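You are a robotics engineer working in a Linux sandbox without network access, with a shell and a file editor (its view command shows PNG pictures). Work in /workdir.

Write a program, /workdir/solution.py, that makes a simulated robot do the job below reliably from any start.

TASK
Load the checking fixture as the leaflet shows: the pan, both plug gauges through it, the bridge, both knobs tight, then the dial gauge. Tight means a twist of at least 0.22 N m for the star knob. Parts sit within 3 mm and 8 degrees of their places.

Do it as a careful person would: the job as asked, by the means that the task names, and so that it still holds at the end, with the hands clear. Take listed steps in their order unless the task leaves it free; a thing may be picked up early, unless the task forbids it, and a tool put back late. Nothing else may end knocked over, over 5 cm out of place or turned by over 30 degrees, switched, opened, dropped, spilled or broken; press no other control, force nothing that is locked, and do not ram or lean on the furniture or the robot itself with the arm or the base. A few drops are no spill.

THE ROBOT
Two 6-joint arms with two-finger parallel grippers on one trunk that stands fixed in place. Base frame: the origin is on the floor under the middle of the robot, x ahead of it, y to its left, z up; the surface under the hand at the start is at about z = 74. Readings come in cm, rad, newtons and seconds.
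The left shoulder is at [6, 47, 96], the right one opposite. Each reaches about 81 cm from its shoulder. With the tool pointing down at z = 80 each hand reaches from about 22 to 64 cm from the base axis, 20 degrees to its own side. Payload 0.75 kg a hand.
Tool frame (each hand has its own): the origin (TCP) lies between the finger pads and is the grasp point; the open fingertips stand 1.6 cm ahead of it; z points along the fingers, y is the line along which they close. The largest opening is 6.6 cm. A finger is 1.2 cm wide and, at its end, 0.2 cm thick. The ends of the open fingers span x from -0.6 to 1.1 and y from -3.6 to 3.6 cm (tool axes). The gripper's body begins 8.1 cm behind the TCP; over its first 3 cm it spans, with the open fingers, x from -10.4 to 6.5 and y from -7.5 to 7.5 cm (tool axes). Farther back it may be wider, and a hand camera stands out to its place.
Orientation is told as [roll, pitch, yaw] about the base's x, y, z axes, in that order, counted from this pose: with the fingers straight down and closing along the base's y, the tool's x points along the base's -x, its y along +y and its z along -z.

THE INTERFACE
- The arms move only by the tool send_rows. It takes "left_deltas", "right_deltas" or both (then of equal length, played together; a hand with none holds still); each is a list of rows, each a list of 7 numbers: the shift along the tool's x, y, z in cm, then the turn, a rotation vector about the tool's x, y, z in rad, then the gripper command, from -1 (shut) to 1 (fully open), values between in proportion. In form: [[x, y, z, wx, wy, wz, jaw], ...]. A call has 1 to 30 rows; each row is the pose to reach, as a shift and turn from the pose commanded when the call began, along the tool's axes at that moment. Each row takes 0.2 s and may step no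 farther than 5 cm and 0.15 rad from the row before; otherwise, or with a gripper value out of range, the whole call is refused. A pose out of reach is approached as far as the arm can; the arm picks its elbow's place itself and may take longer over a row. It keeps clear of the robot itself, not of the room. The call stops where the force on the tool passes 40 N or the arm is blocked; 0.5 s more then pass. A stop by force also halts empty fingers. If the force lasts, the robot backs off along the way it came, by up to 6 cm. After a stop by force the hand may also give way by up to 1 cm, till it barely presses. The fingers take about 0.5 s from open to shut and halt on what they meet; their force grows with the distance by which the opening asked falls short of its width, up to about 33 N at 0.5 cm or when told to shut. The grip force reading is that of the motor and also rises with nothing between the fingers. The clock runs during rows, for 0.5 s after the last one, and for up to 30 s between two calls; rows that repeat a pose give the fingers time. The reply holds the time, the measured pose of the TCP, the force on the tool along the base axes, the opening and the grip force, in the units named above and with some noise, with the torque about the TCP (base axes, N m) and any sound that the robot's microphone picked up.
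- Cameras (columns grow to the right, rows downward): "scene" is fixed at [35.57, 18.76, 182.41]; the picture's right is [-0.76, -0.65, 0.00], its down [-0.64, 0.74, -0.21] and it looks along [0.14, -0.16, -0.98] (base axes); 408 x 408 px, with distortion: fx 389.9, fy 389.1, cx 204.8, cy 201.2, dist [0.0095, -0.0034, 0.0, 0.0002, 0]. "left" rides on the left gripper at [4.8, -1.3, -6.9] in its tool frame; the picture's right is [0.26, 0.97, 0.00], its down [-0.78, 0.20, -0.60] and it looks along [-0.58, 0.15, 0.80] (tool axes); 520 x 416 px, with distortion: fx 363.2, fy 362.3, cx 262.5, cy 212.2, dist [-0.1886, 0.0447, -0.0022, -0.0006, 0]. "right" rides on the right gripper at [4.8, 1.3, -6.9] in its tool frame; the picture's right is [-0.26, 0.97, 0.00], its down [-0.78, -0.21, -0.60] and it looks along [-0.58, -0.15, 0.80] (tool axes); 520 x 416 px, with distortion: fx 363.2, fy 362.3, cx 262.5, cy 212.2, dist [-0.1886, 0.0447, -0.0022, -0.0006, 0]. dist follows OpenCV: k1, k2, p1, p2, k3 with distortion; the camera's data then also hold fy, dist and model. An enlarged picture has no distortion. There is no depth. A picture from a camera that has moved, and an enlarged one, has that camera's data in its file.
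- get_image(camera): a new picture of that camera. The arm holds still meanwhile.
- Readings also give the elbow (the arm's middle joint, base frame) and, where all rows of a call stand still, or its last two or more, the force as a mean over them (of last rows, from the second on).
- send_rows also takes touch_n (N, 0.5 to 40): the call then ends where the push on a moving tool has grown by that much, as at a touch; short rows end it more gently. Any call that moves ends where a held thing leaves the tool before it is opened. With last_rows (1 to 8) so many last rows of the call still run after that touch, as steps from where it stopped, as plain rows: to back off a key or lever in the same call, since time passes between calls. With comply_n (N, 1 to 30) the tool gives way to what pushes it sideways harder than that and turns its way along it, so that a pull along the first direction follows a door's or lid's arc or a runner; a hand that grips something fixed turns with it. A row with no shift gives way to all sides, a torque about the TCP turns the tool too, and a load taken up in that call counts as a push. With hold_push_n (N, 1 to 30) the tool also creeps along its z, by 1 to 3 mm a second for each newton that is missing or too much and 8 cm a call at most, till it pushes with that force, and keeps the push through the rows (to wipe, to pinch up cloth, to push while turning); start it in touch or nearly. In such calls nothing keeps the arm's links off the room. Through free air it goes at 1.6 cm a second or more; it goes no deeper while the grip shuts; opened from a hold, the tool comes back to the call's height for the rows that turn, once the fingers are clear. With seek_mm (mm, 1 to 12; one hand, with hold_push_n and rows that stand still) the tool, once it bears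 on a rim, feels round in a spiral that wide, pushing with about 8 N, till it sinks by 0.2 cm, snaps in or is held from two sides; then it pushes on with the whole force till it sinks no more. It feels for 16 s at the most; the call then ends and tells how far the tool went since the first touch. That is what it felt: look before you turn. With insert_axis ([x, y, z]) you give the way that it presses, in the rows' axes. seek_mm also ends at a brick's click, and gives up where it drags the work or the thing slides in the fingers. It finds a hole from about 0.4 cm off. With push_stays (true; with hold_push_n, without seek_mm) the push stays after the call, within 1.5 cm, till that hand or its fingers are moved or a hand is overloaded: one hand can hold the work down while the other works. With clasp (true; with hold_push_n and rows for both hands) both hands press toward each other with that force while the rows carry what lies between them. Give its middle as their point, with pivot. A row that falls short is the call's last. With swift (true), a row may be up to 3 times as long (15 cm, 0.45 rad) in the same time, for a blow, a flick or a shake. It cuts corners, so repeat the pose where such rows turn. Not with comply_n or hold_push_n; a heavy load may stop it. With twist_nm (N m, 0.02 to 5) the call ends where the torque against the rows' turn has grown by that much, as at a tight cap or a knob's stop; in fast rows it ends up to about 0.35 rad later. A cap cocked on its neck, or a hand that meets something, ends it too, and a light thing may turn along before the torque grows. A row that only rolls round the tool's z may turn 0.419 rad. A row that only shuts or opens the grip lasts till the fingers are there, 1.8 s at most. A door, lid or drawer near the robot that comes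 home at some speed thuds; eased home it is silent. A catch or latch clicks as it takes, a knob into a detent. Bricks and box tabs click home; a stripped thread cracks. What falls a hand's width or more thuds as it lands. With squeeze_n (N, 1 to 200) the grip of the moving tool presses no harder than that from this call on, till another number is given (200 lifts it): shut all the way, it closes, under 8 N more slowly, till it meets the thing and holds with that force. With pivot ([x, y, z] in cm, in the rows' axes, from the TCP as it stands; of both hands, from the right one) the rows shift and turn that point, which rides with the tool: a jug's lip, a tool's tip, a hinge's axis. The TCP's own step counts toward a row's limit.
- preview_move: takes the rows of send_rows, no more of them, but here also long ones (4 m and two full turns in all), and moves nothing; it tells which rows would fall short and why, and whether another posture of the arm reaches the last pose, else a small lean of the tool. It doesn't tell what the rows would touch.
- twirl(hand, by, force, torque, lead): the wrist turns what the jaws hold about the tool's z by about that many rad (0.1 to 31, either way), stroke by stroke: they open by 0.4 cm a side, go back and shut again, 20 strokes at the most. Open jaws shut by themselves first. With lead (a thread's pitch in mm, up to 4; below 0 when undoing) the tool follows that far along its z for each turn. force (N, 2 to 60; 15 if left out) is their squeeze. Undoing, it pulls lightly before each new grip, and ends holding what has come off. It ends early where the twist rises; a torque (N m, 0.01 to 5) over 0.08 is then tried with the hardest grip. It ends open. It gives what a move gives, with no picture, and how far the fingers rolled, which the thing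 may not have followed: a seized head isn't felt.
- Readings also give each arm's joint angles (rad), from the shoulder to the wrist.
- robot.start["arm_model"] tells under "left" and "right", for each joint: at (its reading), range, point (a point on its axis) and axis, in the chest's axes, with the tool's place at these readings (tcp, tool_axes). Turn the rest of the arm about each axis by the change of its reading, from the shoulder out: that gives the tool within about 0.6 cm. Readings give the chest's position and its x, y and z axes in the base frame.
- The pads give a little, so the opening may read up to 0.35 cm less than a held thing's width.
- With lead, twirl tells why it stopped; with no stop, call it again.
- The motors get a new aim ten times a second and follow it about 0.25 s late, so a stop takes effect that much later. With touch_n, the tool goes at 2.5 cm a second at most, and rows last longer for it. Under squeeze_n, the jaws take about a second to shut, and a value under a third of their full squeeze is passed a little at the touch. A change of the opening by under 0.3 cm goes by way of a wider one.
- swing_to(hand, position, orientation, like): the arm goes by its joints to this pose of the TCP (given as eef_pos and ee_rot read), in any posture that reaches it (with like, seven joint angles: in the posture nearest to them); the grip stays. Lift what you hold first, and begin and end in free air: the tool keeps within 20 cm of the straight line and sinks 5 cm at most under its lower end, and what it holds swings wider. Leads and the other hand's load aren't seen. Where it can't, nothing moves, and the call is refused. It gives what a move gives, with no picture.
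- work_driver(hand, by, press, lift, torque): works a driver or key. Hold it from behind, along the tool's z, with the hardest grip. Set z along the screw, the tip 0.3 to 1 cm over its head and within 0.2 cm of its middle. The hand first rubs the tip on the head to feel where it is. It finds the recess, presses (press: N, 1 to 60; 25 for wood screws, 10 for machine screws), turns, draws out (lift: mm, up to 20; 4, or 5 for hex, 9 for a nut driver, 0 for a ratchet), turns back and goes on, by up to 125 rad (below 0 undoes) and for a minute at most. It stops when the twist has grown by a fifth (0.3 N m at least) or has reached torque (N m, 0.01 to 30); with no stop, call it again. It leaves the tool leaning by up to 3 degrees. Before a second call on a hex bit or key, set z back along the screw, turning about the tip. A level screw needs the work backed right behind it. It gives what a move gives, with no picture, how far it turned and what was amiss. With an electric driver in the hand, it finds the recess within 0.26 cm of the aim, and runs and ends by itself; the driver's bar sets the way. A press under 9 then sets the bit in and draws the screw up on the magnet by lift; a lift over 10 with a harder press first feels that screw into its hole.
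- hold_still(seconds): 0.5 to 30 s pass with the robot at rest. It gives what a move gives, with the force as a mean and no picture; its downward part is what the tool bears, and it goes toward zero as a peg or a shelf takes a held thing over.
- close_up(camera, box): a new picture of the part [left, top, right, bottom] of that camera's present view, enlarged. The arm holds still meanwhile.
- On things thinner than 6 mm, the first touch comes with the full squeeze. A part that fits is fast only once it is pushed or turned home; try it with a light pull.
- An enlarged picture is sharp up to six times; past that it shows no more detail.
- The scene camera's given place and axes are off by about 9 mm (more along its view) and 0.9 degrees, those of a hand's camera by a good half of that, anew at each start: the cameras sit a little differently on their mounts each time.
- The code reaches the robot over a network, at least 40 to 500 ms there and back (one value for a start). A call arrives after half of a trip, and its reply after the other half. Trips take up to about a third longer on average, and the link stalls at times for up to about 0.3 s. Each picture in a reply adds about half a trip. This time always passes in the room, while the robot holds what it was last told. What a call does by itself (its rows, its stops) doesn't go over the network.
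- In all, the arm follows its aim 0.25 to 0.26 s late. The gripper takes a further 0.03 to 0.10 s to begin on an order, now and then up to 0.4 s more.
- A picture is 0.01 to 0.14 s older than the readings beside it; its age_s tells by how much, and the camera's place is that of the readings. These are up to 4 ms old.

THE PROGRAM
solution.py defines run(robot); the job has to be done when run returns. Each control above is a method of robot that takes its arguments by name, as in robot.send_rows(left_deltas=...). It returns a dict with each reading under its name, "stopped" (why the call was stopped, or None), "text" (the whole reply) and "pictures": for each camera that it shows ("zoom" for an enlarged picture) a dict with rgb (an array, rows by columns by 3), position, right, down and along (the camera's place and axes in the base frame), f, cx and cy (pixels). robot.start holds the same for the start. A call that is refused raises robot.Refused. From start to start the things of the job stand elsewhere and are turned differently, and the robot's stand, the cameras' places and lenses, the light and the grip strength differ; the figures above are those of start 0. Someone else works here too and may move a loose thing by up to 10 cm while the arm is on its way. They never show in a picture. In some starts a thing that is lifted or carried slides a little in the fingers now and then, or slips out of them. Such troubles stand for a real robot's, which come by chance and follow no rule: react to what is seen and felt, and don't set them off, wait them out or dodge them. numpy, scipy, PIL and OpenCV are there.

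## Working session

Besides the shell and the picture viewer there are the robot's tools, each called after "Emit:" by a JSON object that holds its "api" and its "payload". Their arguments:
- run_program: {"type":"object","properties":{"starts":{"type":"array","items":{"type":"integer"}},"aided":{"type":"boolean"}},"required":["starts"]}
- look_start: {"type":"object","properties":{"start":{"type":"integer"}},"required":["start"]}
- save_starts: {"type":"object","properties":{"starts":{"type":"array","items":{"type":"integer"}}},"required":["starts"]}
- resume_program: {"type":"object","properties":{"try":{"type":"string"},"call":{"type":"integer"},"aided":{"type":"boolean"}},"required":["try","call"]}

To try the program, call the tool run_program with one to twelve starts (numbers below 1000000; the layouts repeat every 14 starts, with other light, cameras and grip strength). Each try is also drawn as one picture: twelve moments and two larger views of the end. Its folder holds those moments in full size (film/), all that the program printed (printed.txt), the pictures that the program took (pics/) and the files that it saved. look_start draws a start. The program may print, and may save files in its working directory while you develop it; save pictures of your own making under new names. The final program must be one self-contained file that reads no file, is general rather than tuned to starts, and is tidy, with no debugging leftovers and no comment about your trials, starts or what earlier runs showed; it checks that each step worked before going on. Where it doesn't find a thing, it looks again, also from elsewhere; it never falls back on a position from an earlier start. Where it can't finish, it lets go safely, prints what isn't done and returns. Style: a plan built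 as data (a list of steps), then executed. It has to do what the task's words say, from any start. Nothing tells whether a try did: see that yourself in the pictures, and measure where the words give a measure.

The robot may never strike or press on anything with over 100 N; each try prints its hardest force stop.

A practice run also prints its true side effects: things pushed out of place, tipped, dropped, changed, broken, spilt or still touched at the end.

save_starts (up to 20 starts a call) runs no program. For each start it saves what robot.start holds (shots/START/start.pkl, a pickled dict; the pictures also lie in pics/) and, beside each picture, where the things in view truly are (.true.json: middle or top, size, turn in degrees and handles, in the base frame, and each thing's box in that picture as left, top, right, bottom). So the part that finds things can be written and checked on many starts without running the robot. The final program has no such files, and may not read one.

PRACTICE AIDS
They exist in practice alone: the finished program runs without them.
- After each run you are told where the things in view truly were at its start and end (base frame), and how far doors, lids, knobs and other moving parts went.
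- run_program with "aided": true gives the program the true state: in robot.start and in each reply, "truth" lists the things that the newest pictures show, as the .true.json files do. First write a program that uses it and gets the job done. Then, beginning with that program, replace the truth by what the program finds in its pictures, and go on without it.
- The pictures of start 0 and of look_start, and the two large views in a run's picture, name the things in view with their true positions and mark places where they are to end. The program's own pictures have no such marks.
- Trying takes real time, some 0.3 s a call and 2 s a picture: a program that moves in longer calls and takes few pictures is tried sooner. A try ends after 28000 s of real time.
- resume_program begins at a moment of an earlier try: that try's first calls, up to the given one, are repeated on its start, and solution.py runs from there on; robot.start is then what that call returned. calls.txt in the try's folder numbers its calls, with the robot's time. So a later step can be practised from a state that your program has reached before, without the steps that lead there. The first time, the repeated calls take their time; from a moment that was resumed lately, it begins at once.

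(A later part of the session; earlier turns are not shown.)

```bash
cd /workdir && cat src/j_job.py dev/hook.py exp/main.py dev/sub.py dev/off.py
```

```text
# ---------------------------------------------------------------- the job
class Seat:
    """Where in the fixture a kind of part goes."""

    def __init__(self, kind, at):
        self.kind, self.at = kind, np.array(at)


THREAD = 0.7                        # a knob slips onto its stud until this much of the way is left to screw
LEAD = 0.125 / (2 * np.pi)          # and then sinks this much for each rad
KNOB_FOOT = BUSH_TOP + 2.8 + BRIDGE_TOP
SEATS = {"pan": Seat(PAN, (0, 0, BUSH_TOP)),
         "round plug": Seat(ROUND_PLUG, (*ROUND_AT, BUSH_TOP + PAN_FLOOR - 1.2)),
         "square plug": Seat(SQUARE_PLUG, (*SQUARE_AT, BUSH_TOP + PAN_FLOOR - 1.2)),
         "bridge": Seat(BRIDGE, (0, 0, BUSH_TOP + 2.8)),
         "left knob": Seat(KNOB, (0, STUD_Y, KNOB_FOOT + THREAD)),
         "right knob": Seat(KNOB, (0, -STUD_Y, KNOB_FOOT + THREAD)),
         "dial": Seat(DIAL, (0, 0, KNOB_FOOT - 3.78))}
TIPS = np.array([0.0, 0.0, 0.9])    # where a knob's grip sits between the fingers while they turn it


class Job(Handler):
    def __init__(self, robot):
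        super().__init__(robot)
        self.seated = {}

    def seat(self, name):
        return self.fixture.pose @ pose(p=SEATS[name].at)

    def loose(self, kinds=LOOSE):
        return [t for t in self.besides(*self.seated.values()) if t.kind in kinds]

    def cost(self, part, name, aside=False):
        route = Route(self, part, self.seat(name), aside)
        route.first()
        return route.total

    def first_seat(self, part):
        return next(name for name, seat in SEATS.items() if seat.kind is part.kind and name not in self.seated)

    def sits(self, part, name, lower=0.0):
        """Whether a part, as last seen, is in a seat (or so much lower)."""
        seat = shifted(self.seat(name), -EZ * lower)
        return (np.linalg.norm(part.middle - apply(seat, part.shape.centre)) < 0.3
                and min(gap(part.pose, seat @ turn)[1] for turn in HANDLING[part.kind].alike) < 0.13)

    def move(self, part, name, aside=False):
        """Takes a part one grip farther on its way. Tells whether that put it into its seat."""
        seat, arm = self.seat(name), next((arm for arm in self.arms if arm.held is part), None)
        if arm is None:
            route = Route(self, part, seat, aside)
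            choice = route.first()
            arm = self.arms[choice[1]] if choice else self.nearest_arm(part.middle)
            self.inspect(arm, part, arm.joints(route.tool(choice)) if choice else None)
            if self.sits(part, name):
                return True
            route = Route(self, part, seat, aside)
            choice = route.first()
            if choice is None:
                self.make_room(part)
                raise Trouble(f"the {part.kind.name} was hemmed in")
            arm = self.arms[choice[1]]
            self.pick(route, choice)
        return self.put(arm, seat, aside) and self.sits(part, name)

    def make_room(self, part):
        """Takes the nearest loose thing away from a part that can't be gripped, or else pushes the part clear."""
        near = {t: room_between([part], [t], 4.0) for t in self.loose() if t is not part}
        for other in sorted(near, key=near.get):
            if near[other] < 4.0 and np.isfinite(self.cost(other, self.first_seat(other), aside=True)):
                self.move(other, self.first_seat(other), aside=True)
                return
        self.shove(part)

    def free_hands(self, keep=None):
        """Sets down what the hands hold, except for one kind of part."""
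        for arm in self.arms:
            if arm.held and arm.held.kind is not keep:
                self.move(arm.held, self.first_seat(arm.held), aside=True)

    def fetch_early(self):
        """Brings into the open each part that the loaded fixture would put out of easy reach."""
        self.free_hands()
        if self.missing():
            self.survey()
        lying, later = {part: part.local for part in self.loose()}, {}
        for name, seat in SEATS.items():
            costs = {part: self.cost(part, name) for part in self.loose([seat.kind]) if part not in later}
            part = min(costs, key=costs.get)
            later[part], part.local = (name, costs[part]), self.seat(name)
        for part, local in lying.items():
            part.local = local
        for part, (name, cost) in later.items():
            if cost > 2.5 and self.cost(part, name, aside=True) <= cost - 1.0:
                self.move(part, name, aside=True)

    def install(self, name):
        """Takes a part to its seat, in as many grips as that takes, and sees that it sits there."""
        kind = SEATS[name].kind
        self.free_hands(keep=kind)
        for _ in range(6):
            if not self.loose([kind]):
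                self.survey([kind])
            parts = [arm.held for arm in self.arms if arm.held] or self.loose([kind])
            part = parts[0] if len(parts) == 1 else min(parts, key=lambda p: self.cost(p, name))
            if self.move(part, name):
                self.seated[name] = part
                return
        raise Trouble(f"the {kind.name} gets no nearer to its seat")

    # the knobs
    def stroke(self, centre):
        """The longest turn that a hand can give a knob: the arm, its tool's poses on the way, and the turn's axis in the tool."""
        options, around = [], spins(72, -4 * np.pi)
        for arm in self.arms:
            inward = np.cross(unit((centre - arm.shoulder) * [1, 1, 0]), EZ)
            for tip, lean in [(t, 0) for t in range(9)] + [(6, l * i) for l in range(12, 49, 4) for i in SIDES]:
                grip = grip_at(0 * EZ, EY, lean)[:3, :3]
                tools = pose(rot(inward * np.radians(tip)), centre) @ around @ pose(grip, -grip @ TIPS)
                strain, q = arm.strain(tools), arm.joints(tools)
                runs, count = ndimage.label(np.isfinite(strain[1:] + strain[:-1]) & (np.abs(np.diff(q, axis=0)).max(1) < 0.5))
                if count:
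                    run = np.nonzero(runs == np.bincount(runs)[1:].argmax() + 1)[0][1:]
                    merit = np.log(len(run) + 0.01) - tip / 30 - abs(lean) / 45 - 0.8 * strain[run].max(initial=0)
                    options.append((merit, arm, tools[run], grip.T @ -EZ))
        obstacles = [b for b in self.obstacles() if b not in self.seated.values() and b is not self.fixture]
        for _, arm, tools, axis in sorted(options, key=lambda o: -o[0]):
            if len(tools) > 3 and all(self.room(arm, q, obstacles, 1.0) >= 1.0 for q in arm.joints(tools[::2])):
                return arm, tools, axis
        raise Trouble("no hand has room to turn the knob")

    def screw(self, name, twist_nm):
        """Runs a knob down its stud as far as the bridge; with a twist, on until it holds against that."""
        knob, foot = self.seated[name], self.seat(name)[2, 3] - THREAD
        left = THREAD if knob.pose[2, 3] - foot > THREAD - 0.2 else max(knob.pose[2, 3] - foot, 0.0)
        arm, tools, axis = self.stroke(self.seat(name)[:3, 3] + EZ * (1.45 + left - THREAD))
        tools, span, rolls = pose(p=-EZ * left) @ tools, (len(tools) - 1) * np.pi / 18, axis[2] > 0.999
        self.park(self.other(arm))
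        arm.opening, twists = 5.6, [0.0] * 3
        self.travel(arm, arm.solve(shifted(tools[0], EZ * (left + 4.0)), TIPS, arm.joints(shifted(tools[0], EZ * left))))
        arm.glide(self.column(arm, tools[0], TIPS, left + np.array([3.0, 2.0, 1.0, 0.3])), 0.15)

        def done():
            return min(twists[-3:]) > twist_nm or min(twists[-2:]) > 1.5 * twist_nm if twist_nm else left < 0.01

        while left > -0.4:
            arm.settle(shifted(tools[0], EZ * max(left, 0)), TIPS, 0.2)
            arm.rest()
            arm.set_jaws(0.0)
            if not 2.7 < arm.width < 3.6:
                break
            before, turn = arm.q[5], span if twist_nm else min(span, left / LEAD)
            near = twist_nm and left - turn * LEAD < 0.0
            aims = arm.spin(axis, TIPS, turn, 0.35 if rolls and not near else 0.11)
            for piece in np.array_split(aims, 1 + len(aims) // 4 if near else 1):
                if not done() and arm.aim_known and arm.width > 2.7:
                    arm.play(list(piece))
                    left -= LEAD * turn * len(piece) / len(aims)
                    twists.append(arm.twist)
            arm.rest()
            arm.set_jaws(5.6)
            if done() or not arm.aim_known:
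                break
            if rolls:
                arm.play([arm.aim + np.eye(6)[5] * (before - arm.q[5])] * 2)
            else:
                path = arm.joints(pose(p=EZ * (max(left, 0) + 0.3)) @ tools)
                arm.glide(path[np.abs(path[:, 5] - arm.q[5]).argmin()::-1], 0.9)
        arm.set_jaws(5.6)
        self.rise(arm, 4.0)
        reckoned = knob.local = shifted(knob.local, EZ * (foot + max(left, 0) - knob.pose[2, 3]))
        self.inspect(arm, knob)
        if not (done() and self.sits(knob, name, THREAD) and knob.pose[2, 3] < foot + (0.3 if twist_nm else 0.15)):
            raise Trouble(f"the {name} isn't down on the bridge yet")
        knob.local = shifted(knob.local, EZ * (reckoned[2, 3] - knob.pose[2, 3]))

    # the end
    def look_over(self):
        """Takes the hands away, and sees from overhead that every part is still in its seat."""
        for arm in self.arms:
            self.park(arm)
        view = self.look(None, self.fixture.middle, 30.0)
        for name, part in self.seated.items():
            twin = Thing(part.kind, part.pose)
            score = refine(twin, [view], self.besides(part), levels=(3, 7))

    def recover(self):
        """After a trouble: a part that has left the fingers has to be found anew."""
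        for arm in self.arms:
            if arm.held:
                arm.rest()
                if arm.width < 0.07:
                    self.things.remove(arm.held)
                    arm.held = None

    def attempt(self, action, *args, tries=8):
        """Does a step, taking it up again after each trouble. Tells whether it got done."""
        for _ in range(tries):
            try:
                self.recover()
                action(self, *args)
                return True
            except (Trouble, self.robot.Refused) as trouble:
                print("Trying again:", trouble)
        return False

    def withdraw(self):
        for arm in self.arms:
            self.park(arm)


PLAN = [
    ("find the fixture", Job.find_fixture),
    ("calibrate the left arm", Job.calibrate, "left"),
    ("calibrate the right arm", Job.calibrate, "right"),
    ("get all parts within reach", Job.fetch_early),
    ("seat the pan", Job.install, "pan"),
    ("put the round plug gauge through the pan", Job.install, "round plug"),
    ("put the square plug gauge through the pan", Job.install, "square plug"),
    ("lay the bridge over the studs", Job.install, "bridge"),
    ("put the left knob on its stud", Job.install, "left knob"),
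    ("run the left knob down", Job.screw, "left knob", 0.0),
    ("put the right knob on its stud", Job.install, "right knob"),
    ("tighten the right knob", Job.screw, "right knob", 0.3),
    ("tighten the left knob", Job.screw, "left knob", 0.3),
    ("try the right knob again", Job.screw, "right knob", 0.3),
    ("stand the dial gauge in the bridge", Job.install, "dial"),
    ("check the loaded fixture", Job.look_over),
]


def run(robot):
    job = Job(robot)
    for number, (_, action, *args) in enumerate(PLAN):
        if not job.attempt(action, *args):
            job.attempt(Job.free_hands, tries=3)
            job.attempt(Job.withdraw, tries=2)
            print("Not done:", "; ".join(step[0] for step in PLAN[number:]))
            return
    print("The fixture is loaded.")


# ================= dev hooks (not part of the final program)
import pickle, time, os, io, glob, traceback, sys
np.set_printoptions(precision=2, suppress=True, linewidth=200)
cv2.setNumThreads(1)
G = globals()
class Spy:
    def __init__(s, robot):
        s._r, s.start, s.Refused, s.n, s.t = robot, robot.start, robot.Refused, 0, robot.start.get('time_s', 0)
        s.calls = open('calls_dev.txt', 'w', buffering=1); s.last = robot.start
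    def __getattr__(s, name):
        f = getattr(s._r, name)
        def g(**kw):
            s.n += 1
            r = f(**kw)
            if 'time_s' in r and 'left_eef_pos' in r:
                s.t = r['time_s']; s.last = r
                h = kw.get('hand') or ('left' if 'left_deltas' in kw else 'right')
                s.calls.write(f"{s.n} {s.t} {name} {h} n{len(kw.get(h+'_deltas',[]))} p{r[h+'_eef_pos']} F{r[h+'_wrist_force']} T{r[h+'_wrist_torque']} w{r[h+'_gripper_width']} g{r[h+'_grip_force']} q{r[h+'_joint angles']}\n")
                extra = [l for l in r['text'].split('\n') if not l.startswith(('time_s', 'left_', 'right_', 'chest', 'left joints allow', 'right joints allow', 'stops so far', 'stopped in'))]
                if extra or r['stopped']: log('  !', name, r['stopped'], extra)
            return r
        return g
SPY = None; LOGF = None; PIC = [0]
def log(*a):
    print(f'[{SPY.n} {SPY.t:.0f}s]', *a, file=LOGF)
def overlay(view, bodies, scene):
    im = (255 * (view.rgb / 255.) ** .75).astype(np.uint8)
    for b in bodies:
        e = Edges(view, b, scene)
        if not len(e.uv): continue
        e.search(4); w = e.match(2.0)[2]
        for p, k in zip(e.uv, w):
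            cv2.circle(im, tuple(np.round(p * 16).astype(int).tolist()), 14, (0, 255, 255) if k > .3 else (255, 0, 0), -1, cv2.LINE_AA, 4)
    out = np.zeros((416, im.shape[1], 3), np.uint8); out[:im.shape[0]] = im[:416]
    return out
def shot(tag, views, bodies, scene):
    os.makedirs('dbg', exist_ok=True)
    cv2.imwrite(f'dbg/{SPY.n:04d}_{tag}.jpg', np.hstack([overlay(v, bodies, scene) for v in views])[:, :, ::-1], [1, 90])
class P(pickle.Pickler):
    def persistent_id(s, o):
        if isinstance(o, Spy): return 'SPY'
        return NAMES.get(id(o))
class U(pickle.Unpickler):
    def persistent_load(s, n): return eval(n, G)
NAMES = {}
for _k, _v in list(G.items()):
    if isinstance(_v, (Shape, Kind)) or (isinstance(_v, type) and _v.__module__ == Body.__module__ and _k[0] != '_'):
        NAMES[id(_v)] = _k
        if isinstance(_v, Kind): NAMES[id(_v.shape)] = _k + '.shape'
for _k in SIDES: NAMES[id(FINGERS[_k])] = f'FINGERS[{_k}]'
View.__getstate__ = lambda s: (cv2.imencode('.jpg', s.rgb, [1, 97, cv2.IMWRITE_JPEG_SAMPLING_FACTOR, cv2.IMWRITE_JPEG_SAMPLING_FACTOR_444])[1], s.f, s.centre, s.camera, s.tint, s.arms)
View.__setstate__ = lambda s, st: View.__init__(s, st[0] if st[0].ndim == 3 else cv2.imdecode(st[0], 1), *st[1:])
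def dump(name, obj):
    os.makedirs('dbg', exist_ok=True)
    with open(f'dbg/{name}.pkl', 'wb') as f: P(f).dump(obj)
def key_of(r): return '_'.join(f'{x:.0f}' for x in (r['time_s'], *r['left_eef_pos'], *r['right_eef_pos']))
def checkpoint(cell, tag):
    cell.arms[0].rest()
    dump(f'ck_{SPY.n:04d}', (cell, SPY.n, {k: SPY.last[k] for k in ('time_s', 'left_eef_pos', 'right_eef_pos')}))
    log('CHECKPOINT', tag)
def restore():
    cell, SPY.n, _ = U(open(open('/workdir/dev/resume.txt').read().strip(), 'rb')).load()
    log('resumed', _, {k: SPY.start[k] for k in _})
    return cell
def desc(b):
    t = b.pose
    return f'{b.kind.name[:6]} {b.middle} tilt {np.degrees(np.arccos(np.clip(t[2,2],-1,1))):.1f}'
def tw(t):
    x = twist(t); return f'{x[:3]*10}mm {np.degrees(x[3:])}deg'
def after(cls, name):
    def deco(h):
        f = getattr(cls, name)
        def g(self, *a, **k):
            it = h(self, *a, **k); next(it)
            try: r = f(self, *a, **k)
            except Trouble:
                LAST['draw'] = False
                if name in ('inspect', 'check_unmoved'): shot('FAIL' + name, LOOKS[-2:], [a[1]], self.things); log('fail', name, desc(a[1]), LAST.get('score'))
                raise
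            try: it.send(r)
            except StopIteration: pass
            return r
        setattr(cls, name, g)
    return deco
@after(Cell, 'find')
def _(c, kind, ov, arm=None):
    r = yield
    log('find', kind.name, desc(c.things[-1]) if r else 'NONE')
@after(Cell, 'sight')
def _(c, arm, rough):
    r = yield
    if not r: log('sight failed', arm.name)
@after(Cell, 'calibrate')
def _(c, hand):
    yield
    arm = c.arms[HANDS.index(hand)]
    res = np.array([twist(inv(seen) @ (arm.mount if q is None else arm.tool_at(q + arm.offsets) @ arm.mount)) for q, seen, w in arm.sightings])
    chi = [float(np.square(w @ r).sum().round()) * (-1 if q is None else 1) for r, (q, _, w) in zip(res, arm.sightings)]
    e = arm.errors; log('calibrated', arm.name, 'base', e[:3], np.degrees(e[3:6]), 'off', np.degrees(e[6:12]), 'mount', e[12:15], np.degrees(e[15:]), 'chi', chi)
@after(Handler, 'inspect')
def _(c, arm, part, toward=None):
    b = part.middle
    views = yield
    log('inspect', arm.name, desc(part), 'moved', part.middle - b, f'low {part.lowest - TABLE:.2f} score {agreement(views, part, c.things):.2f}')
    shot('inspect', views, [part], c.things)
@after(Route, 'first')
def _(r):
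    yield
    def d(x):
        T = r.tool(x); g = r.grips[x[3]]
        return f'{HANDS[x[1]][0]}@{x[0] if x[0] < r.source else "s" + str(x[0] - r.source)}({T[0,3]:.0f},{T[1,3]:.0f}) lean{np.degrees(np.arccos(np.clip(-T[2,2],-1,1))):.0f} a{np.degrees(np.arccos(np.clip(-g[2,2],-1,1))):.0f} o{r.openings[x]-r.widths[x[3]]:.1f} c{r.costs[x]:.1f}'
    log('route', r.part.kind.name[:6], f'{r.total:.1f}', ' > '.join(map(d, r.easiest()[1])))
@after(Handler, 'pick')
def _(c, route, choice):
    yield
    log('picked', route.part.kind.name, 'width', c.arms[choice[1]].width, 'of', route.widths[choice[3]])
LOOKS = []; LAST = {}
@after(Handler, 'check_unmoved')
def _(*a):
    yield
@after(Cell, 'look')
def _(c, *a, **k):
    v = yield
    LOOKS.append(v); del LOOKS[:-3]
    if LAST.get('keep'):
        f = io.BytesIO(); P(f).dump((c, LOOKS, LAST['keep'][-1])); LAST['state'] = f.getvalue()
def keeper(name):
    f = getattr(Handler, name)
    def g(c, *a):
        LAST.setdefault('keep', []).append(a); LAST['state'] = None
        try: return f(c, *a)
        finally:
            LAST['keep'].pop()
            if LAST['state'] and LOGF is not sys.stdout: os.makedirs('dbg', exist_ok=True); open(f'dbg/{SPY.n:04d}_{name}.pkl', 'wb').write(LAST['state'])
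            LAST['state'] = None
    setattr(Handler, name, g)
for _n in ('gauge_grip', 'locate', 'inspect', 'check_unmoved'): keeper(_n)
_agreement = agreement
def agreement(views, body, scene):
    s = _agreement(views, body, scene); LAST['score'] = s
    if LAST.get('draw'): LAST['im'] = [overlay(v, [body], scene) for v in views]
    return s
def save(tag, ims):
    os.makedirs('dbg', exist_ok=True); cv2.imwrite(f'dbg/{SPY.n:04d}_{tag}.jpg', np.hstack(ims)[:, :, ::-1], [1, 90])
@after(Handler, 'gauge_grip')
def _(c, arm, watcher):
    part = arm.held; b = inv(arm.grip.pose) @ part.pose; LAST['draw'] = True
    ok = yield
    LAST['draw'] = False
    log('gauge', 'W' if watcher else 'S', desc(part), f"score {LAST['score']:.2f}", 'change', tw(inv(arm.grip.pose) @ part.pose @ inv(b)) if ok else 'REJECTED')
    save('gauge', LAST['im'])
@after(Handler, 'locate')
def _(c, part, target, cams):
    b = part.middle
    yield
    log('located', desc(part), 'in fixture', apply(inv(c.fixture.pose), part.pose[:3, 3]), 'moved', part.middle - b, f"score {LAST['score']:.2f}")
    shot('locate', LOOKS[-len(cams):], [part], c.things)
@after(Arm, 'settle')
def _(arm, goal, point, within=0):
    n = SPY.n
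    yield
    log('settle', SPY.n - n, (apply(arm.tool.pose, point) - apply(goal, point)) * 10)
SCREW = []
@after(Job, 'screw')
def _(c, name, twist_nm):
    SCREW[:] = [c, name]
    yield
    SCREW.clear()
@after(Arm, 'play')
def _(arm, aims, **k):
    q0, w0 = arm.q, arm.width
    r = yield
    if SCREW and arm.opening == 0 and len(aims) > 2:
        c, name = SCREW; tr = ''
        if 'truth' in SPY.start:
            tt = SPY.get_image(camera=arm.name).get('truth', []); at = c.seat(name)[1, 3] - arm.base[1, 3]
            tr = [(t['centre'][2], t['yaw'], t['tilt']) for t in tt if 'bridge' in t['name'] or 'knob' in t['name'] and abs(t['centre'][1] - at) < 2 and t['centre'][2] > 80]
        log(f'spin n{len(aims)} went {np.degrees(arm.q[5] - q0[5]):.0f} lag5 {np.degrees(arm.reading - arm.aim)[5]:.2f} tw {arm.twist:.2f} Tz', SPY.last[arm.name + '_wrist_torque'][2], 'F', SPY.last[arm.name + '_wrist_force'], 'w', arm.width, 'tips', apply(inv(c.seat(name)) @ arm.tool.pose, TIPS), tr)
@after(Job, 'stroke')
def _(c, centre):
    arm, tools, axis = yield
    log('stroke', arm.name, (len(tools) - 1) * 10, axis, 'lean', np.degrees(np.arccos(-tools[[0, len(tools) // 2, -1], 2, 2])))
@after(Job, 'sits')
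def _(c, part, name, lower=0.0):
    r = yield
    d = part.middle - apply(c.seat(name), part.shape.centre) + EZ * lower
    if np.linalg.norm(d) < 3: log('sits', name, r, d * 10)
_print = print
def print(*a, **k):
    if 'file' in k or LOGF is None or LOGF is sys.stdout: return _print(*a, **k)
    log('PRINT', *a)
@after(Arm, 'trim')
def _(arm, goal, point, within, lever=1.0):
    n = SPY.n
    yield
    q = arm.q.copy(); q[1] = arm.solve(goal, point, lever=lever)[1]; t = arm.tool_at(q)
    log('trim', SPY.n - n, 'calls; miss', (apply(t, point) - apply(goal, point)) * 10, np.degrees(rotvec(t[:3, :3] @ goal[:3, :3].T)), f'above {(apply(arm.tool.pose, point) - apply(goal, point))[2]:.2f}')
@after(Handler, 'press_down')
def _(c, arm, goal, point, entry, lever):
    n = SPY.n; PRESS[:] = [goal, point]
    r = yield
    PRESS.clear(); log('press', SPY.n - n, f'calls; above {r:.2f} off', (apply(arm.tool.pose, point) - apply(goal, point)) * 10, np.degrees(rotvec(arm.tool.pose[:3, :3] @ goal[:3, :3].T)), 'F', SPY.last[arm.name + '_wrist_force'])
@after(Arm, 'follow')
def _(arm, path, learn=True):
    q0 = arm.q
    yield
    SPY.calls.write(f'     moved {np.degrees(path[-1] - q0)} miss {np.degrees(arm.q - path[-1])} lag {np.degrees(arm.reading - arm.aim)}\n')
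PRESS = []
@after(Arm, 'urge')
def _(arm, q, moving):
    q0 = arm.q
    yield
    SPY.calls.write(f'     urged {np.degrees(q - q0)} went {np.degrees(arm.q - q0)} lag {np.degrees(arm.reading - arm.aim)}\n')
    if PRESS:
        goal, point = PRESS
        SPY.calls.write(f"     P {SPY.n} {(apply(arm.tool.pose, point) - apply(goal, point)) * 10} {np.degrees(rotvec(arm.tool.pose[:3, :3] @ goal[:3, :3].T))} Fz {SPY.last[arm.name + '_wrist_force'][2]}\n")
def truth(name):
    return [(t['centre'], t['yaw'], t['tilt']) + tuple((k, v) for k, v in t.items() if k not in ('name', 'centre', 'yaw', 'tilt', 'size', 'box', 'foot_top_z')) for t in SPY.last.get('truth', []) if name in t['name']]
def start_dev(robot):
    global SPY, LOGF
    SPY = Spy(robot); LOGF = open('log.txt', 'w', buffering=1)
    return SPY
def run(robot):
    spy=start_dev(robot)
    try:
        if robot.start['time_s']>1: job=restore()
        else: job=Job(spy); job.step=0
        while job.step<len(PLAN):
            title,action,*args=PLAN[job.step]; log('STEP',title)
            if not job.attempt(action,*args):
                job.attempt(Job.free_hands, tries=3); job.attempt(Job.withdraw, tries=2)
                log('NOT DONE',title); _print('NOT DONE',title); return
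            job.step+=1
            if job.step>2: checkpoint(job,title)
        log('ALL DONE'); _print('ALL DONE')
    except Exception:
        log(traceback.format_exc()); _print('CRASH')
def sub(f,a,b,n=1):
    f='/workdir/'+f; s=open(f).read(); assert a in s,(f,a); open(f,'w').write(s.replace(a,b) if n==0 else s.replace(a,b,n))
def cut(f,a,b,new):
    f='/workdir/'+f; s=open(f).read(); i=s.index(a); j=s.index(b,i) if b else len(s); open(f,'w').write(s[:i]+new+s[j:])
import sys; sys.path.insert(0,'/workdir/dev')
from util import *

for f in sorted(glob.glob('/workdir/src/*.py'))+['/workdir/dev/hook.py']: exec(compile(open(f).read(),f,'exec'))
_src=open('/workdir/dev/shapefit.py').read()
exec(_src[_src.index('from scipy.spatial import cKD'):].replace('def overlay','def overlay2'))
class _S: n=0; t=0
SPY=_S(); LOGF=sys.stdout
def ld(p): return U(open('/workdir/runs/'+p,'rb')).load()
```

```bash
cd /workdir && cat src/d_vision.py src/e_find.py; cat dev/tw.py; ls runs | tail -20
```

```text
# ---------------------------------------------------------------- fitting models to pictures
# Paint as (log red/green, log blue/green): its hue, the spread of that, and its least strength.
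PAINT = {"blue": ((-0.39, 0.31), 0.45, 0.26), "green": ((-0.66, -0.4), 0.45, 0.22),
         "yellow": ((0.17, -1.0), 0.3, 0.45), "orange": ((0.62, -0.95), 0.3, 0.62),
         "wood": ((0.24, -0.36), 0.4, 0.18), "brass": ((0.28, -1.0), 0.5, 0.2)}
DARKNESS = np.array([{"hole": 2, "black": 1, "finger": 1, "white": -1, "rim": -1}.get(m, 0) for m in MATERIALS])


def step_up(x, at, width):
    return 0.5 + 0.5 * np.tanh((x - at) / width)


class View:
    """An undistorted picture, the body of the camera that took it, and the arms' bodies as they then stood."""

    def __init__(self, rgb, f, centre, camera, tint=(0.0, 0.0), arms=()):
        self.rgb, self.f, self.centre = rgb, f, np.array(centre, float)
        self.camera, self.tint, self.arms = camera, tint, list(arms)
        self.size = np.array(rgb.shape[1::-1])
        self.smooth = cv2.GaussianBlur(rgb.astype(np.float32), (0, 0), 0.8)
        log = np.log(self.smooth + 10)
        self.light = np.log(self.smooth.mean(2) + 10)
        self.chroma = np.dstack([log[..., 0] - log[..., 1], log[..., 2] - log[..., 1]]) - np.float32(tint)
        strength = np.hypot(self.chroma[..., 0], self.chroma[..., 1])
        hue = np.arctan2(self.chroma[..., 1], self.chroma[..., 0])
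        self.like = np.ones((len(MATERIALS),) + hue.shape, np.float32)
        for name, ((u, v), spread, least) in PAINT.items():
            off = np.abs(wrap(hue - float(np.arctan2(v, u))))
            self.like[MAT[name]] = step_up(strength, least, least / 3) * step_up(-off, -spread, spread / 3)
        self.smaller = {}

    def shrunk(self, by):
        if by == 1:
            return self
        if by not in self.smaller:
            w, h = self.size // by
            rgb = cv2.resize(self.rgb[:h * by, :w * by], (w, h), interpolation=cv2.INTER_AREA)
            self.smaller[by] = View(rgb, self.f / by, (self.centre + 0.5) / by - 0.5, self.camera, self.tint, self.arms)
        return self.smaller[by]

    def scale(self, point):
        """Pixels to the cm at a point."""
        return self.f / np.linalg.norm(point - self.eye)

    def at_grain(self, grain, point):
        return self.shrunk(max(1, round(self.scale(point) / grain)))

    def pixels(self):
        return np.stack(np.meshgrid(np.arange(self.size[0]), np.arange(self.size[1])), -1)

    @property
    def eye(self):
        return self.camera.pose[:3, 3]

    def project(self, pts):
        p = apply(inv(self.camera.pose), pts)
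        return self.centre + self.f * p[..., :2] / np.maximum(p[..., 2:], 1e-3)

    def rays(self, uv):
        d = (np.asarray(uv, float) - self.centre) / self.f
        return unit(np.concatenate([d, np.ones_like(d[..., :1])], -1)) @ self.camera.pose[:3, :3].T

    def on_level(self, uv, z):
        d = self.rays(uv)
        return self.eye + d * ((z - self.eye[2]) / d[..., 2:])

    def inside(self, uv, margin=0):
        return ((uv >= margin) & (uv <= self.size - 1 - margin)).all(-1)

    def border(self, a, b, mat_a, mat_b):
        """How well (0 to 1) pixels a and b look like two sides of a border between these materials."""
        def index(uv):
            uv = np.rint(uv).astype(np.int32)
            return np.clip(uv[..., 1], 0, self.size[1] - 1) * self.size[0] + np.clip(uv[..., 0], 0, self.size[0] - 1)
        a, b = index(a), index(b)
        light, chroma, like = self.light.ravel(), self.chroma.view(np.complex64).ravel(), self.like.ravel()
        mat_a, mat_b = mat_a[:, None], mat_b[:, None]
        lighter = light[a] - light[b]
        contrast = lighter ** 2 + np.abs(chroma[a] - chroma[b]) ** 2
        score = contrast / (contrast + 0.03)
        order = np.sign(DARKNESS[mat_b] - DARKNESS[mat_a]).astype(np.float32)
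        score *= np.clip(1 + 6 * order * lighter, 0.1, 1)
        for own, other, mat, beside in ((a, b, mat_a, mat_b), (b, a, mat_b, mat_a)):
            score *= 0.15 + 0.85 * like[mat * light.size + own]
            exclusive = (mat >= MAT["blue"]) & (beside != MAT["hole"]) & (beside != MAT["any"])
            exclusive &= (mat != MAT["wood"]) | (beside != MAT["steel"])
            score *= 1 - np.float32(0.6) * exclusive * like[mat * light.size + other]
        return score


class Edges:
    """The borders between materials that a body should show in a view."""

    def __init__(self, view, body, scene, side=2.0):
        t, eye = body.pose, view.eye
        local, tangents = body.shape.outline(apply(inv(t), eye))
        pts = apply(t, local)
        uv = view.project(pts)
        keep = view.inside(uv, 3)
        local, pts, uv = local[keep], pts[keep], uv[keep]
        along = unit(view.project(pts + 0.01 * tangents[keep] @ t[:3, :3].T) - uv)
        normal = along[:, ::-1] * [1, -1]
        bodies = [body] + [b for b in scene + view.arms if b is not body]
        rays = view.rays(np.vstack([uv, uv - side * normal, uv + side * normal,
                                    uv - 0.1 * normal, uv + 0.1 * normal]))
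        depth, material, _ = (x.reshape(5, -1) for x in cast(bodies, eye, rays))
        keep = (depth[0] > np.linalg.norm(pts - eye, axis=1) - 0.04) & (material[1] != material[2])
        keep &= ((material[3:] == material[1:3]) | (material[3:] == MAT["rim"])).all(0)
        keep &= (DARKNESS[material[1]] != 1) | (DARKNESS[material[2]] != 1)
        keep = np.nonzero(keep)[0]
        cells = np.floor(uv[keep] / max(1.0, 0.8 * body.shape.step * view.scale(body.middle))) @ [1, 4096]
        keep = keep[np.sort(np.unique(cells, return_index=True)[1])]
        self.view, self.body, self.side = view, body, side
        self.local, self.uv, self.normal = local[keep], uv[keep], normal[keep]
        self.mat_a, self.mat_b = material[1, keep], material[2, keep]

    def scores(self, shifts, pick=slice(None)):
        """Border scores of the points, moved by shifts (pixels)."""
        uv, d = self.uv[pick, None] + shifts, self.side * self.normal[pick, None]
        return self.view.border(uv - d, uv + d, self.mat_a[pick], self.mat_b[pick])

    def search(self, reach):
        """Finds the likeliest three borders along each point's normal."""
        s = np.arange(-reach - 2, reach + 3)
        shifts = s[None, :, None] * self.normal[:, None]
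        along = (self.normal[:, ::-1] * [1, -1])[:, None]
        colour = sum(cv2.remap(self.view.smooth, (self.uv[:, None] + shifts + k * along).astype(np.float32), None,
                               cv2.INTER_LINEAR, borderMode=cv2.BORDER_REPLICATE) for k in (-1.5, 0, 1.5))
        slope = np.linalg.norm(colour[:, 2:] - colour[:, :-2], axis=2)
        before, here, after = slope[:, :-2], slope[:, 1:-1], slope[:, 2:]
        score = self.scores(shifts[:, 2:-2]) * ((here >= before) & (here > after))
        place = s[2:-2] + np.clip(0.5 * (after - before) / (2 * here - before - after + 1e-6), -0.5, 0.5)
        best = np.argsort(-score, axis=1)[:, :3]
        self.score, self.place = np.take_along_axis(score, best, 1), np.take_along_axis(place, best, 1)

    def match(self, spread):
        """Offset (pixels) to the best border near each point as things now stand, and its weight."""
        pts = apply(self.body.pose, self.local)
        off = self.place - ((self.view.project(pts) - self.uv) * self.normal).sum(1)[:, None]
        self.noise = np.hypot(0.5, 0.012 * self.view.f / np.linalg.norm(pts - self.view.eye, axis=1))
        weight = self.score / (1 + (off / np.maximum(spread, 2.5 * self.noise)[:, None]) ** 2) ** 2
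        best = weight.argmax(1)[:, None]
        return pts, np.take_along_axis(off, best, 1)[:, 0], np.take_along_axis(weight, best, 1)[:, 0]


def agreement(views, body, scene):
    """Share of a body's expected borders that the views show, in the direction where they show least."""
    shown, expected = np.zeros((2, 2)), 4 * np.eye(2)
    for view in views:
        edges = Edges(view, body, scene)
        if len(edges.uv):
            edges.search(4)
            shown += edges.normal.T @ (edges.normal * edges.match(2.0)[2][:, None])
            expected += edges.normal.T @ edges.normal
    return float(np.linalg.eigvals(np.linalg.solve(expected, shown)).real.min())


def slide(view, bodies, scene, reach, most=250):
    """The shift in the picture (up to reach pixels) that suits the bodies' borders best, and its score."""
    shifts = np.mgrid[-reach:reach + 1, -reach:reach + 1].reshape(2, -1).T
    sets = [Edges(view, body, scene, 1.3) for body in bodies]
    count = sum(len(e.uv) for e in sets)
    if count < 6:
        return np.zeros(2), 0.0
    score = np.vstack([e.scores(shifts[None], slice(None, None, 1 + count // most)) for e in sets]).mean(0)
    return shifts[score.argmax()].astype(float), float(score.max())


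def fit(pairs, scene, free, reaches=(10, 5, 3)):
    """Moves the free bodies until the (view, body) pairs agree with the pictures.

    free maps a body to how far it may be off: three shifts and three turns along its own axes.
    Returns what the pictures alone tell about those numbers (an information matrix)."""
    slot = {body: 6 * i for i, body in enumerate(free)}
    origin = {body: body.local.copy() for body in free}
    stiffness = 1 / np.concatenate([np.asarray(s, float) for s in free.values()]) ** 2
    told = np.zeros((len(stiffness),) * 2)
    for reach in reaches:
        sets = [e for e in (Edges(view, body, scene) for view, body in pairs) if len(e.uv)]
        for edges in sets:
            edges.search(reach)
        for spread in reach * np.array([1.0, 0.7, 0.5, 0.35, 0.3]):
            told, pull = np.zeros_like(told), np.zeros(len(told))
            for edges in sets:
                pts, off, weight = edges.match(spread)
                cam = edges.view.camera.pose
                p = apply(inv(cam), pts)
                g = np.column_stack([edges.normal, -(edges.normal * p[:, :2]).sum(1) / p[:, 2]])
                g = (g * edges.view.f / p[:, 2:]) @ cam[:3, :3].T
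                jac = np.zeros((len(pts), len(told)))
                for sign, line in ((1, edges.body.lineage()), (-1, edges.view.camera.lineage())):
                    for body in line:
                        if body in slot:
                            t = body.pose
                            rows = np.hstack([g @ t[:3, :3], np.cross(pts - t[:3, 3], g) @ t[:3, :3]])
                            jac[:, slot[body]:slot[body] + 6] += sign * rows
                weight = weight ** 1.5 / (2 * edges.noise) ** 2
                told += jac.T @ (jac * weight[:, None])
                pull += jac.T @ (off * weight)
            moved = np.concatenate([twist(inv(origin[body]) @ body.local) for body in free])
            step = np.linalg.solve(told + np.diag(stiffness), pull - stiffness * moved)
            for body, i in slot.items():
                body.local = body.local @ pose(rot(step[i + 3:i + 6]), step[i:i + 3])
    return told


# ---------------------------------------------------------------- finding things
SEEN, SURE = 0.3, 0.52      # agreement that counts as a sighting, and as one past doubt


class Thing(Body):
    def __init__(self, kind, local=None):
        super().__init__(kind.shape, local)
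        self.kind = kind


def sink(body, eye, supports):
    """Moves a body along the line of sight to where it lies on the table or on one of the supports."""
    way = unit(body.middle - eye)
    body.local = shifted(body.local, way * (TABLE - body.lowest) / way[2])
    for _ in range(40):
        if room_between([body], supports, 0.0) > -0.1:
            break
        body.local = shifted(body.local, way * 0.2 / way[2])


def refine(thing, views, scene, levels=(1, 2.2, 7), level_ground=False, doubt=1.0):
    """Fits a thing to views from coarse to fine and tells how well it then agrees with them.

    One view alone leaves its distance as it is. Less doubt holds it nearer to where it was thought to be."""
    cameras = {v.camera: v.camera.local for v in views if len(views) > 1}
    for level in levels:
        middle = thing.middle
        if level_ground:
            handle, slack = Body(None, pose(p=middle)), (3, 3, 1e-3, 1e-4, 1e-4, 0.2)
        else:
            handle = Body(None, pose(frame(middle - views[0].eye, EX + 0.3 * EY), middle))
            slack = (1, 1, 1 if len(views) > 1 else 0.05, 0.3, 0.3, 0.3)
        thing.attach(handle)
        slack = np.multiply(slack, doubt)
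        free = {handle: slack} | dict.fromkeys(cameras, (0.03, 0.03, 0.03, 0.001, 0.001, 0.001))
        fit([(v.at_grain(thing.kind.grain * level, middle), thing) for v in views], scene,
            free if level == levels[-1] else {handle: slack}, (5, 3))
        thing.attach(None)
    score = agreement(views, thing, scene)
    for camera, local in cameras.items():
        camera.local = local
    return score


def search(kind, views, scene, uv, anchor):
    """The likeliest pose of a thing whose anchor point shows near a pixel of the first view, and its score."""
    view, thing = views[0], Thing(kind)
    coarse = view.at_grain(kind.grain, view.on_level(uv, TABLE))
    supports = [b for b in scene if isinstance(b, Thing) and b.kind.flat and not kind.flat]
    tried = []
    for attitude in kind.tries:
        thing.local = attitude
        arm = apply(attitude, anchor)
        spot = view.on_level(uv, TABLE + arm[2] - thing.lowest)
        thing.local = shifted(attitude, spot - arm)
        shift, score = slide(coarse, [thing], [], int(np.ceil(kind.leeway * coarse.scale(spot))), 120)
        tried.append((score, shifted(attitude, coarse.on_level(coarse.project(spot) + shift, spot[2]) - arm)))
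    fitted = []
    for _, thing.local in sorted(tried, key=lambda t: -t[0])[:12]:
        sink(thing, view.eye, supports)
        score = refine(thing, views, scene, level_ground=kind.flat)
        if len(views) == 1:
            sink(thing, view.eye, supports)
            score = agreement(views, thing, scene)
        fitted.append((score, thing.local))
        if len(fitted) >= 4 and not 0.15 < max(score for score, _ in fitted) < SURE:
            break
    return max(fitted, key=lambda t: t[0])


def cue_map(view, cue):
    """How much each pixel looks like a cue: a paint, print on paper, or anything odd on a plain ground."""
    if cue in PAINT:
        return view.like[MAT[cue]]
    edges = np.hypot(cv2.Sobel(view.light, -1, 1, 0), cv2.Sobel(view.light, -1, 0, 1)) / 4
    edges = np.clip(edges - 2 * np.median(edges), 0, 0.3) / 0.3
    width = int(5 * view.scale(view.on_level(view.size / 2, TABLE))) | 1
    ground = cv2.morphologyEx(cv2.GaussianBlur(view.light, (0, 0), 2), cv2.MORPH_CLOSE, np.ones((width, width)))
    if cue == "print":
        return edges * step_up(ground, np.median(view.light) + 0.2, 0.1) * (np.abs(view.chroma).max(2) < 0.25)
    return (edges + np.clip(ground - view.light - 0.15, 0, 0.6) / 0.6) / 2


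def unexplained(view, scene, cue):
    """Where a view may show a loose thing: over the table, and not where known bodies account for the cue."""
    small, scene = view.at_grain(3.0, view.on_level(view.size / 2, TABLE)), scene + view.arms
    uv = small.pixels()
    rays = small.rays(uv)
    _, material, which = (x.reshape(uv.shape[:2]) for x in cast(scene, small.eye, rays.reshape(-1, 3)))
    ground = np.array([getattr(b, "kind", None) in (FIXTURE, RACK, PAN, BRIDGE) for b in scene] + [True])
    blocked = ~ground[which] | ndimage.maximum_filter(which >= len(scene) - len(view.arms), 9)
    if cue in PAINT:
        blocked |= material == MAT[cue]
    else:
        key = material + 20 * which
        blocked |= (DARKNESS[material] > 0) | (ndimage.maximum_filter(key, 2) != ndimage.minimum_filter(key, 2))
    blocked = ndimage.maximum_filter(blocked, 3)
    x, y, _ = np.moveaxis(small.on_level(uv, TABLE), -1, 0)
    middle = next((b.pose[1, 3] for b in scene if getattr(b, "kind", None) is FIXTURE), 0.0)
    blocked |= (rays[..., 2] > -0.2) | (x < 23) | (x > (140 if cue == "print" else 85)) | (np.abs(y - middle) > BENCH_HALF - 4)
    return cv2.resize(np.float32(~blocked), tuple(int(n) for n in view.size))


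def clues(view, scene, cue, size, most):
    """The pixels where a cue is strongest, best first."""
    radius = size * view.scale(view.on_level(view.size / 2, TABLE))
    by = max(1, int(radius / 3))
    strength = np.float32(cue_map(view, cue) * unexplained(view, scene, cue))
    strength = cv2.GaussianBlur(cv2.blur(strength, (by, by))[by // 2::by, by // 2::by], (0, 0), radius / by,
                                borderType=cv2.BORDER_CONSTANT)
    v, u = np.nonzero((strength == ndimage.maximum_filter(strength, 7)) & (strength > 0.03))
    order = np.argsort(-strength[v, u])[:most]
    return np.column_stack([u, v])[order] * by + by // 2
from off import *
import re
for run in sys.argv[1:]:
    D=f'/workdir/runs/{run}/'; c=ld(run+'/dbg/'+sorted(f for f in os.listdir(D+'dbg') if f.startswith('ck'))[0])[0]
    ev=[(int(l[1:].split()[0]),l.strip()[:130]) for l in open(D+'log.txt') if re.search('STEP.*(tighten|again|down|dial|stud$)|stroke|PRINT|  ! |sits.*knob',l)]
    n0=[n for n,l in ev if 'down' in l][0]; ev=[e for e in ev if e[0]>=n0]; last={}; print('=====',run); line=''; on=True
    for l in open(D+'calls_dev.txt'):
        m=re.match(r'(\d+) (\S+) send_rows (\w+) n(\d+) p(\[.*?\]) F(\[.*?\]) T(\[.*?\]) w(\S+) g(\S+) q(\[.*?\])',l)
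        if not m or int(m[1])<n0: continue
        while ev and ev[0][0]<int(m[1]):
            if line: print('   ',line); line=''
            if 'STEP' in ev[0][1]: on='stud' not in ev[0][1] and 'dial' not in ev[0][1]
            print(ev.pop(0)[1])
        h=m[3]; q=np.array(eval(m[10]))[Chain.JOINTS]; z=c.arms[HANDS.index(h)].chain.forward(q)[:3,2]; T=np.array(eval(m[7])); w=float(m[8])
        d=abs(q[5]-last.get(h,q)[5]); last[h]=q
        if not on: continue
        if w<3.7: line+=f'{np.degrees(d):.0f}:{-T@z*100:.0f}' + (f'(w{w:.1f})' if w<3.1 else '')+' '
        elif line and not line.endswith('| '): line+='| '
    print('   ',line)
    for e in ev: print(e[1])
009_start18
009_start20
010_start18
011_start18
012_start1
012_start11
012_start18
012_start20
013_start1
013_start3
013_start6
013_start8
014_start13
014_start14
014_start18
014_start2
014_start21
014_start25
014_start5
014_start9
```

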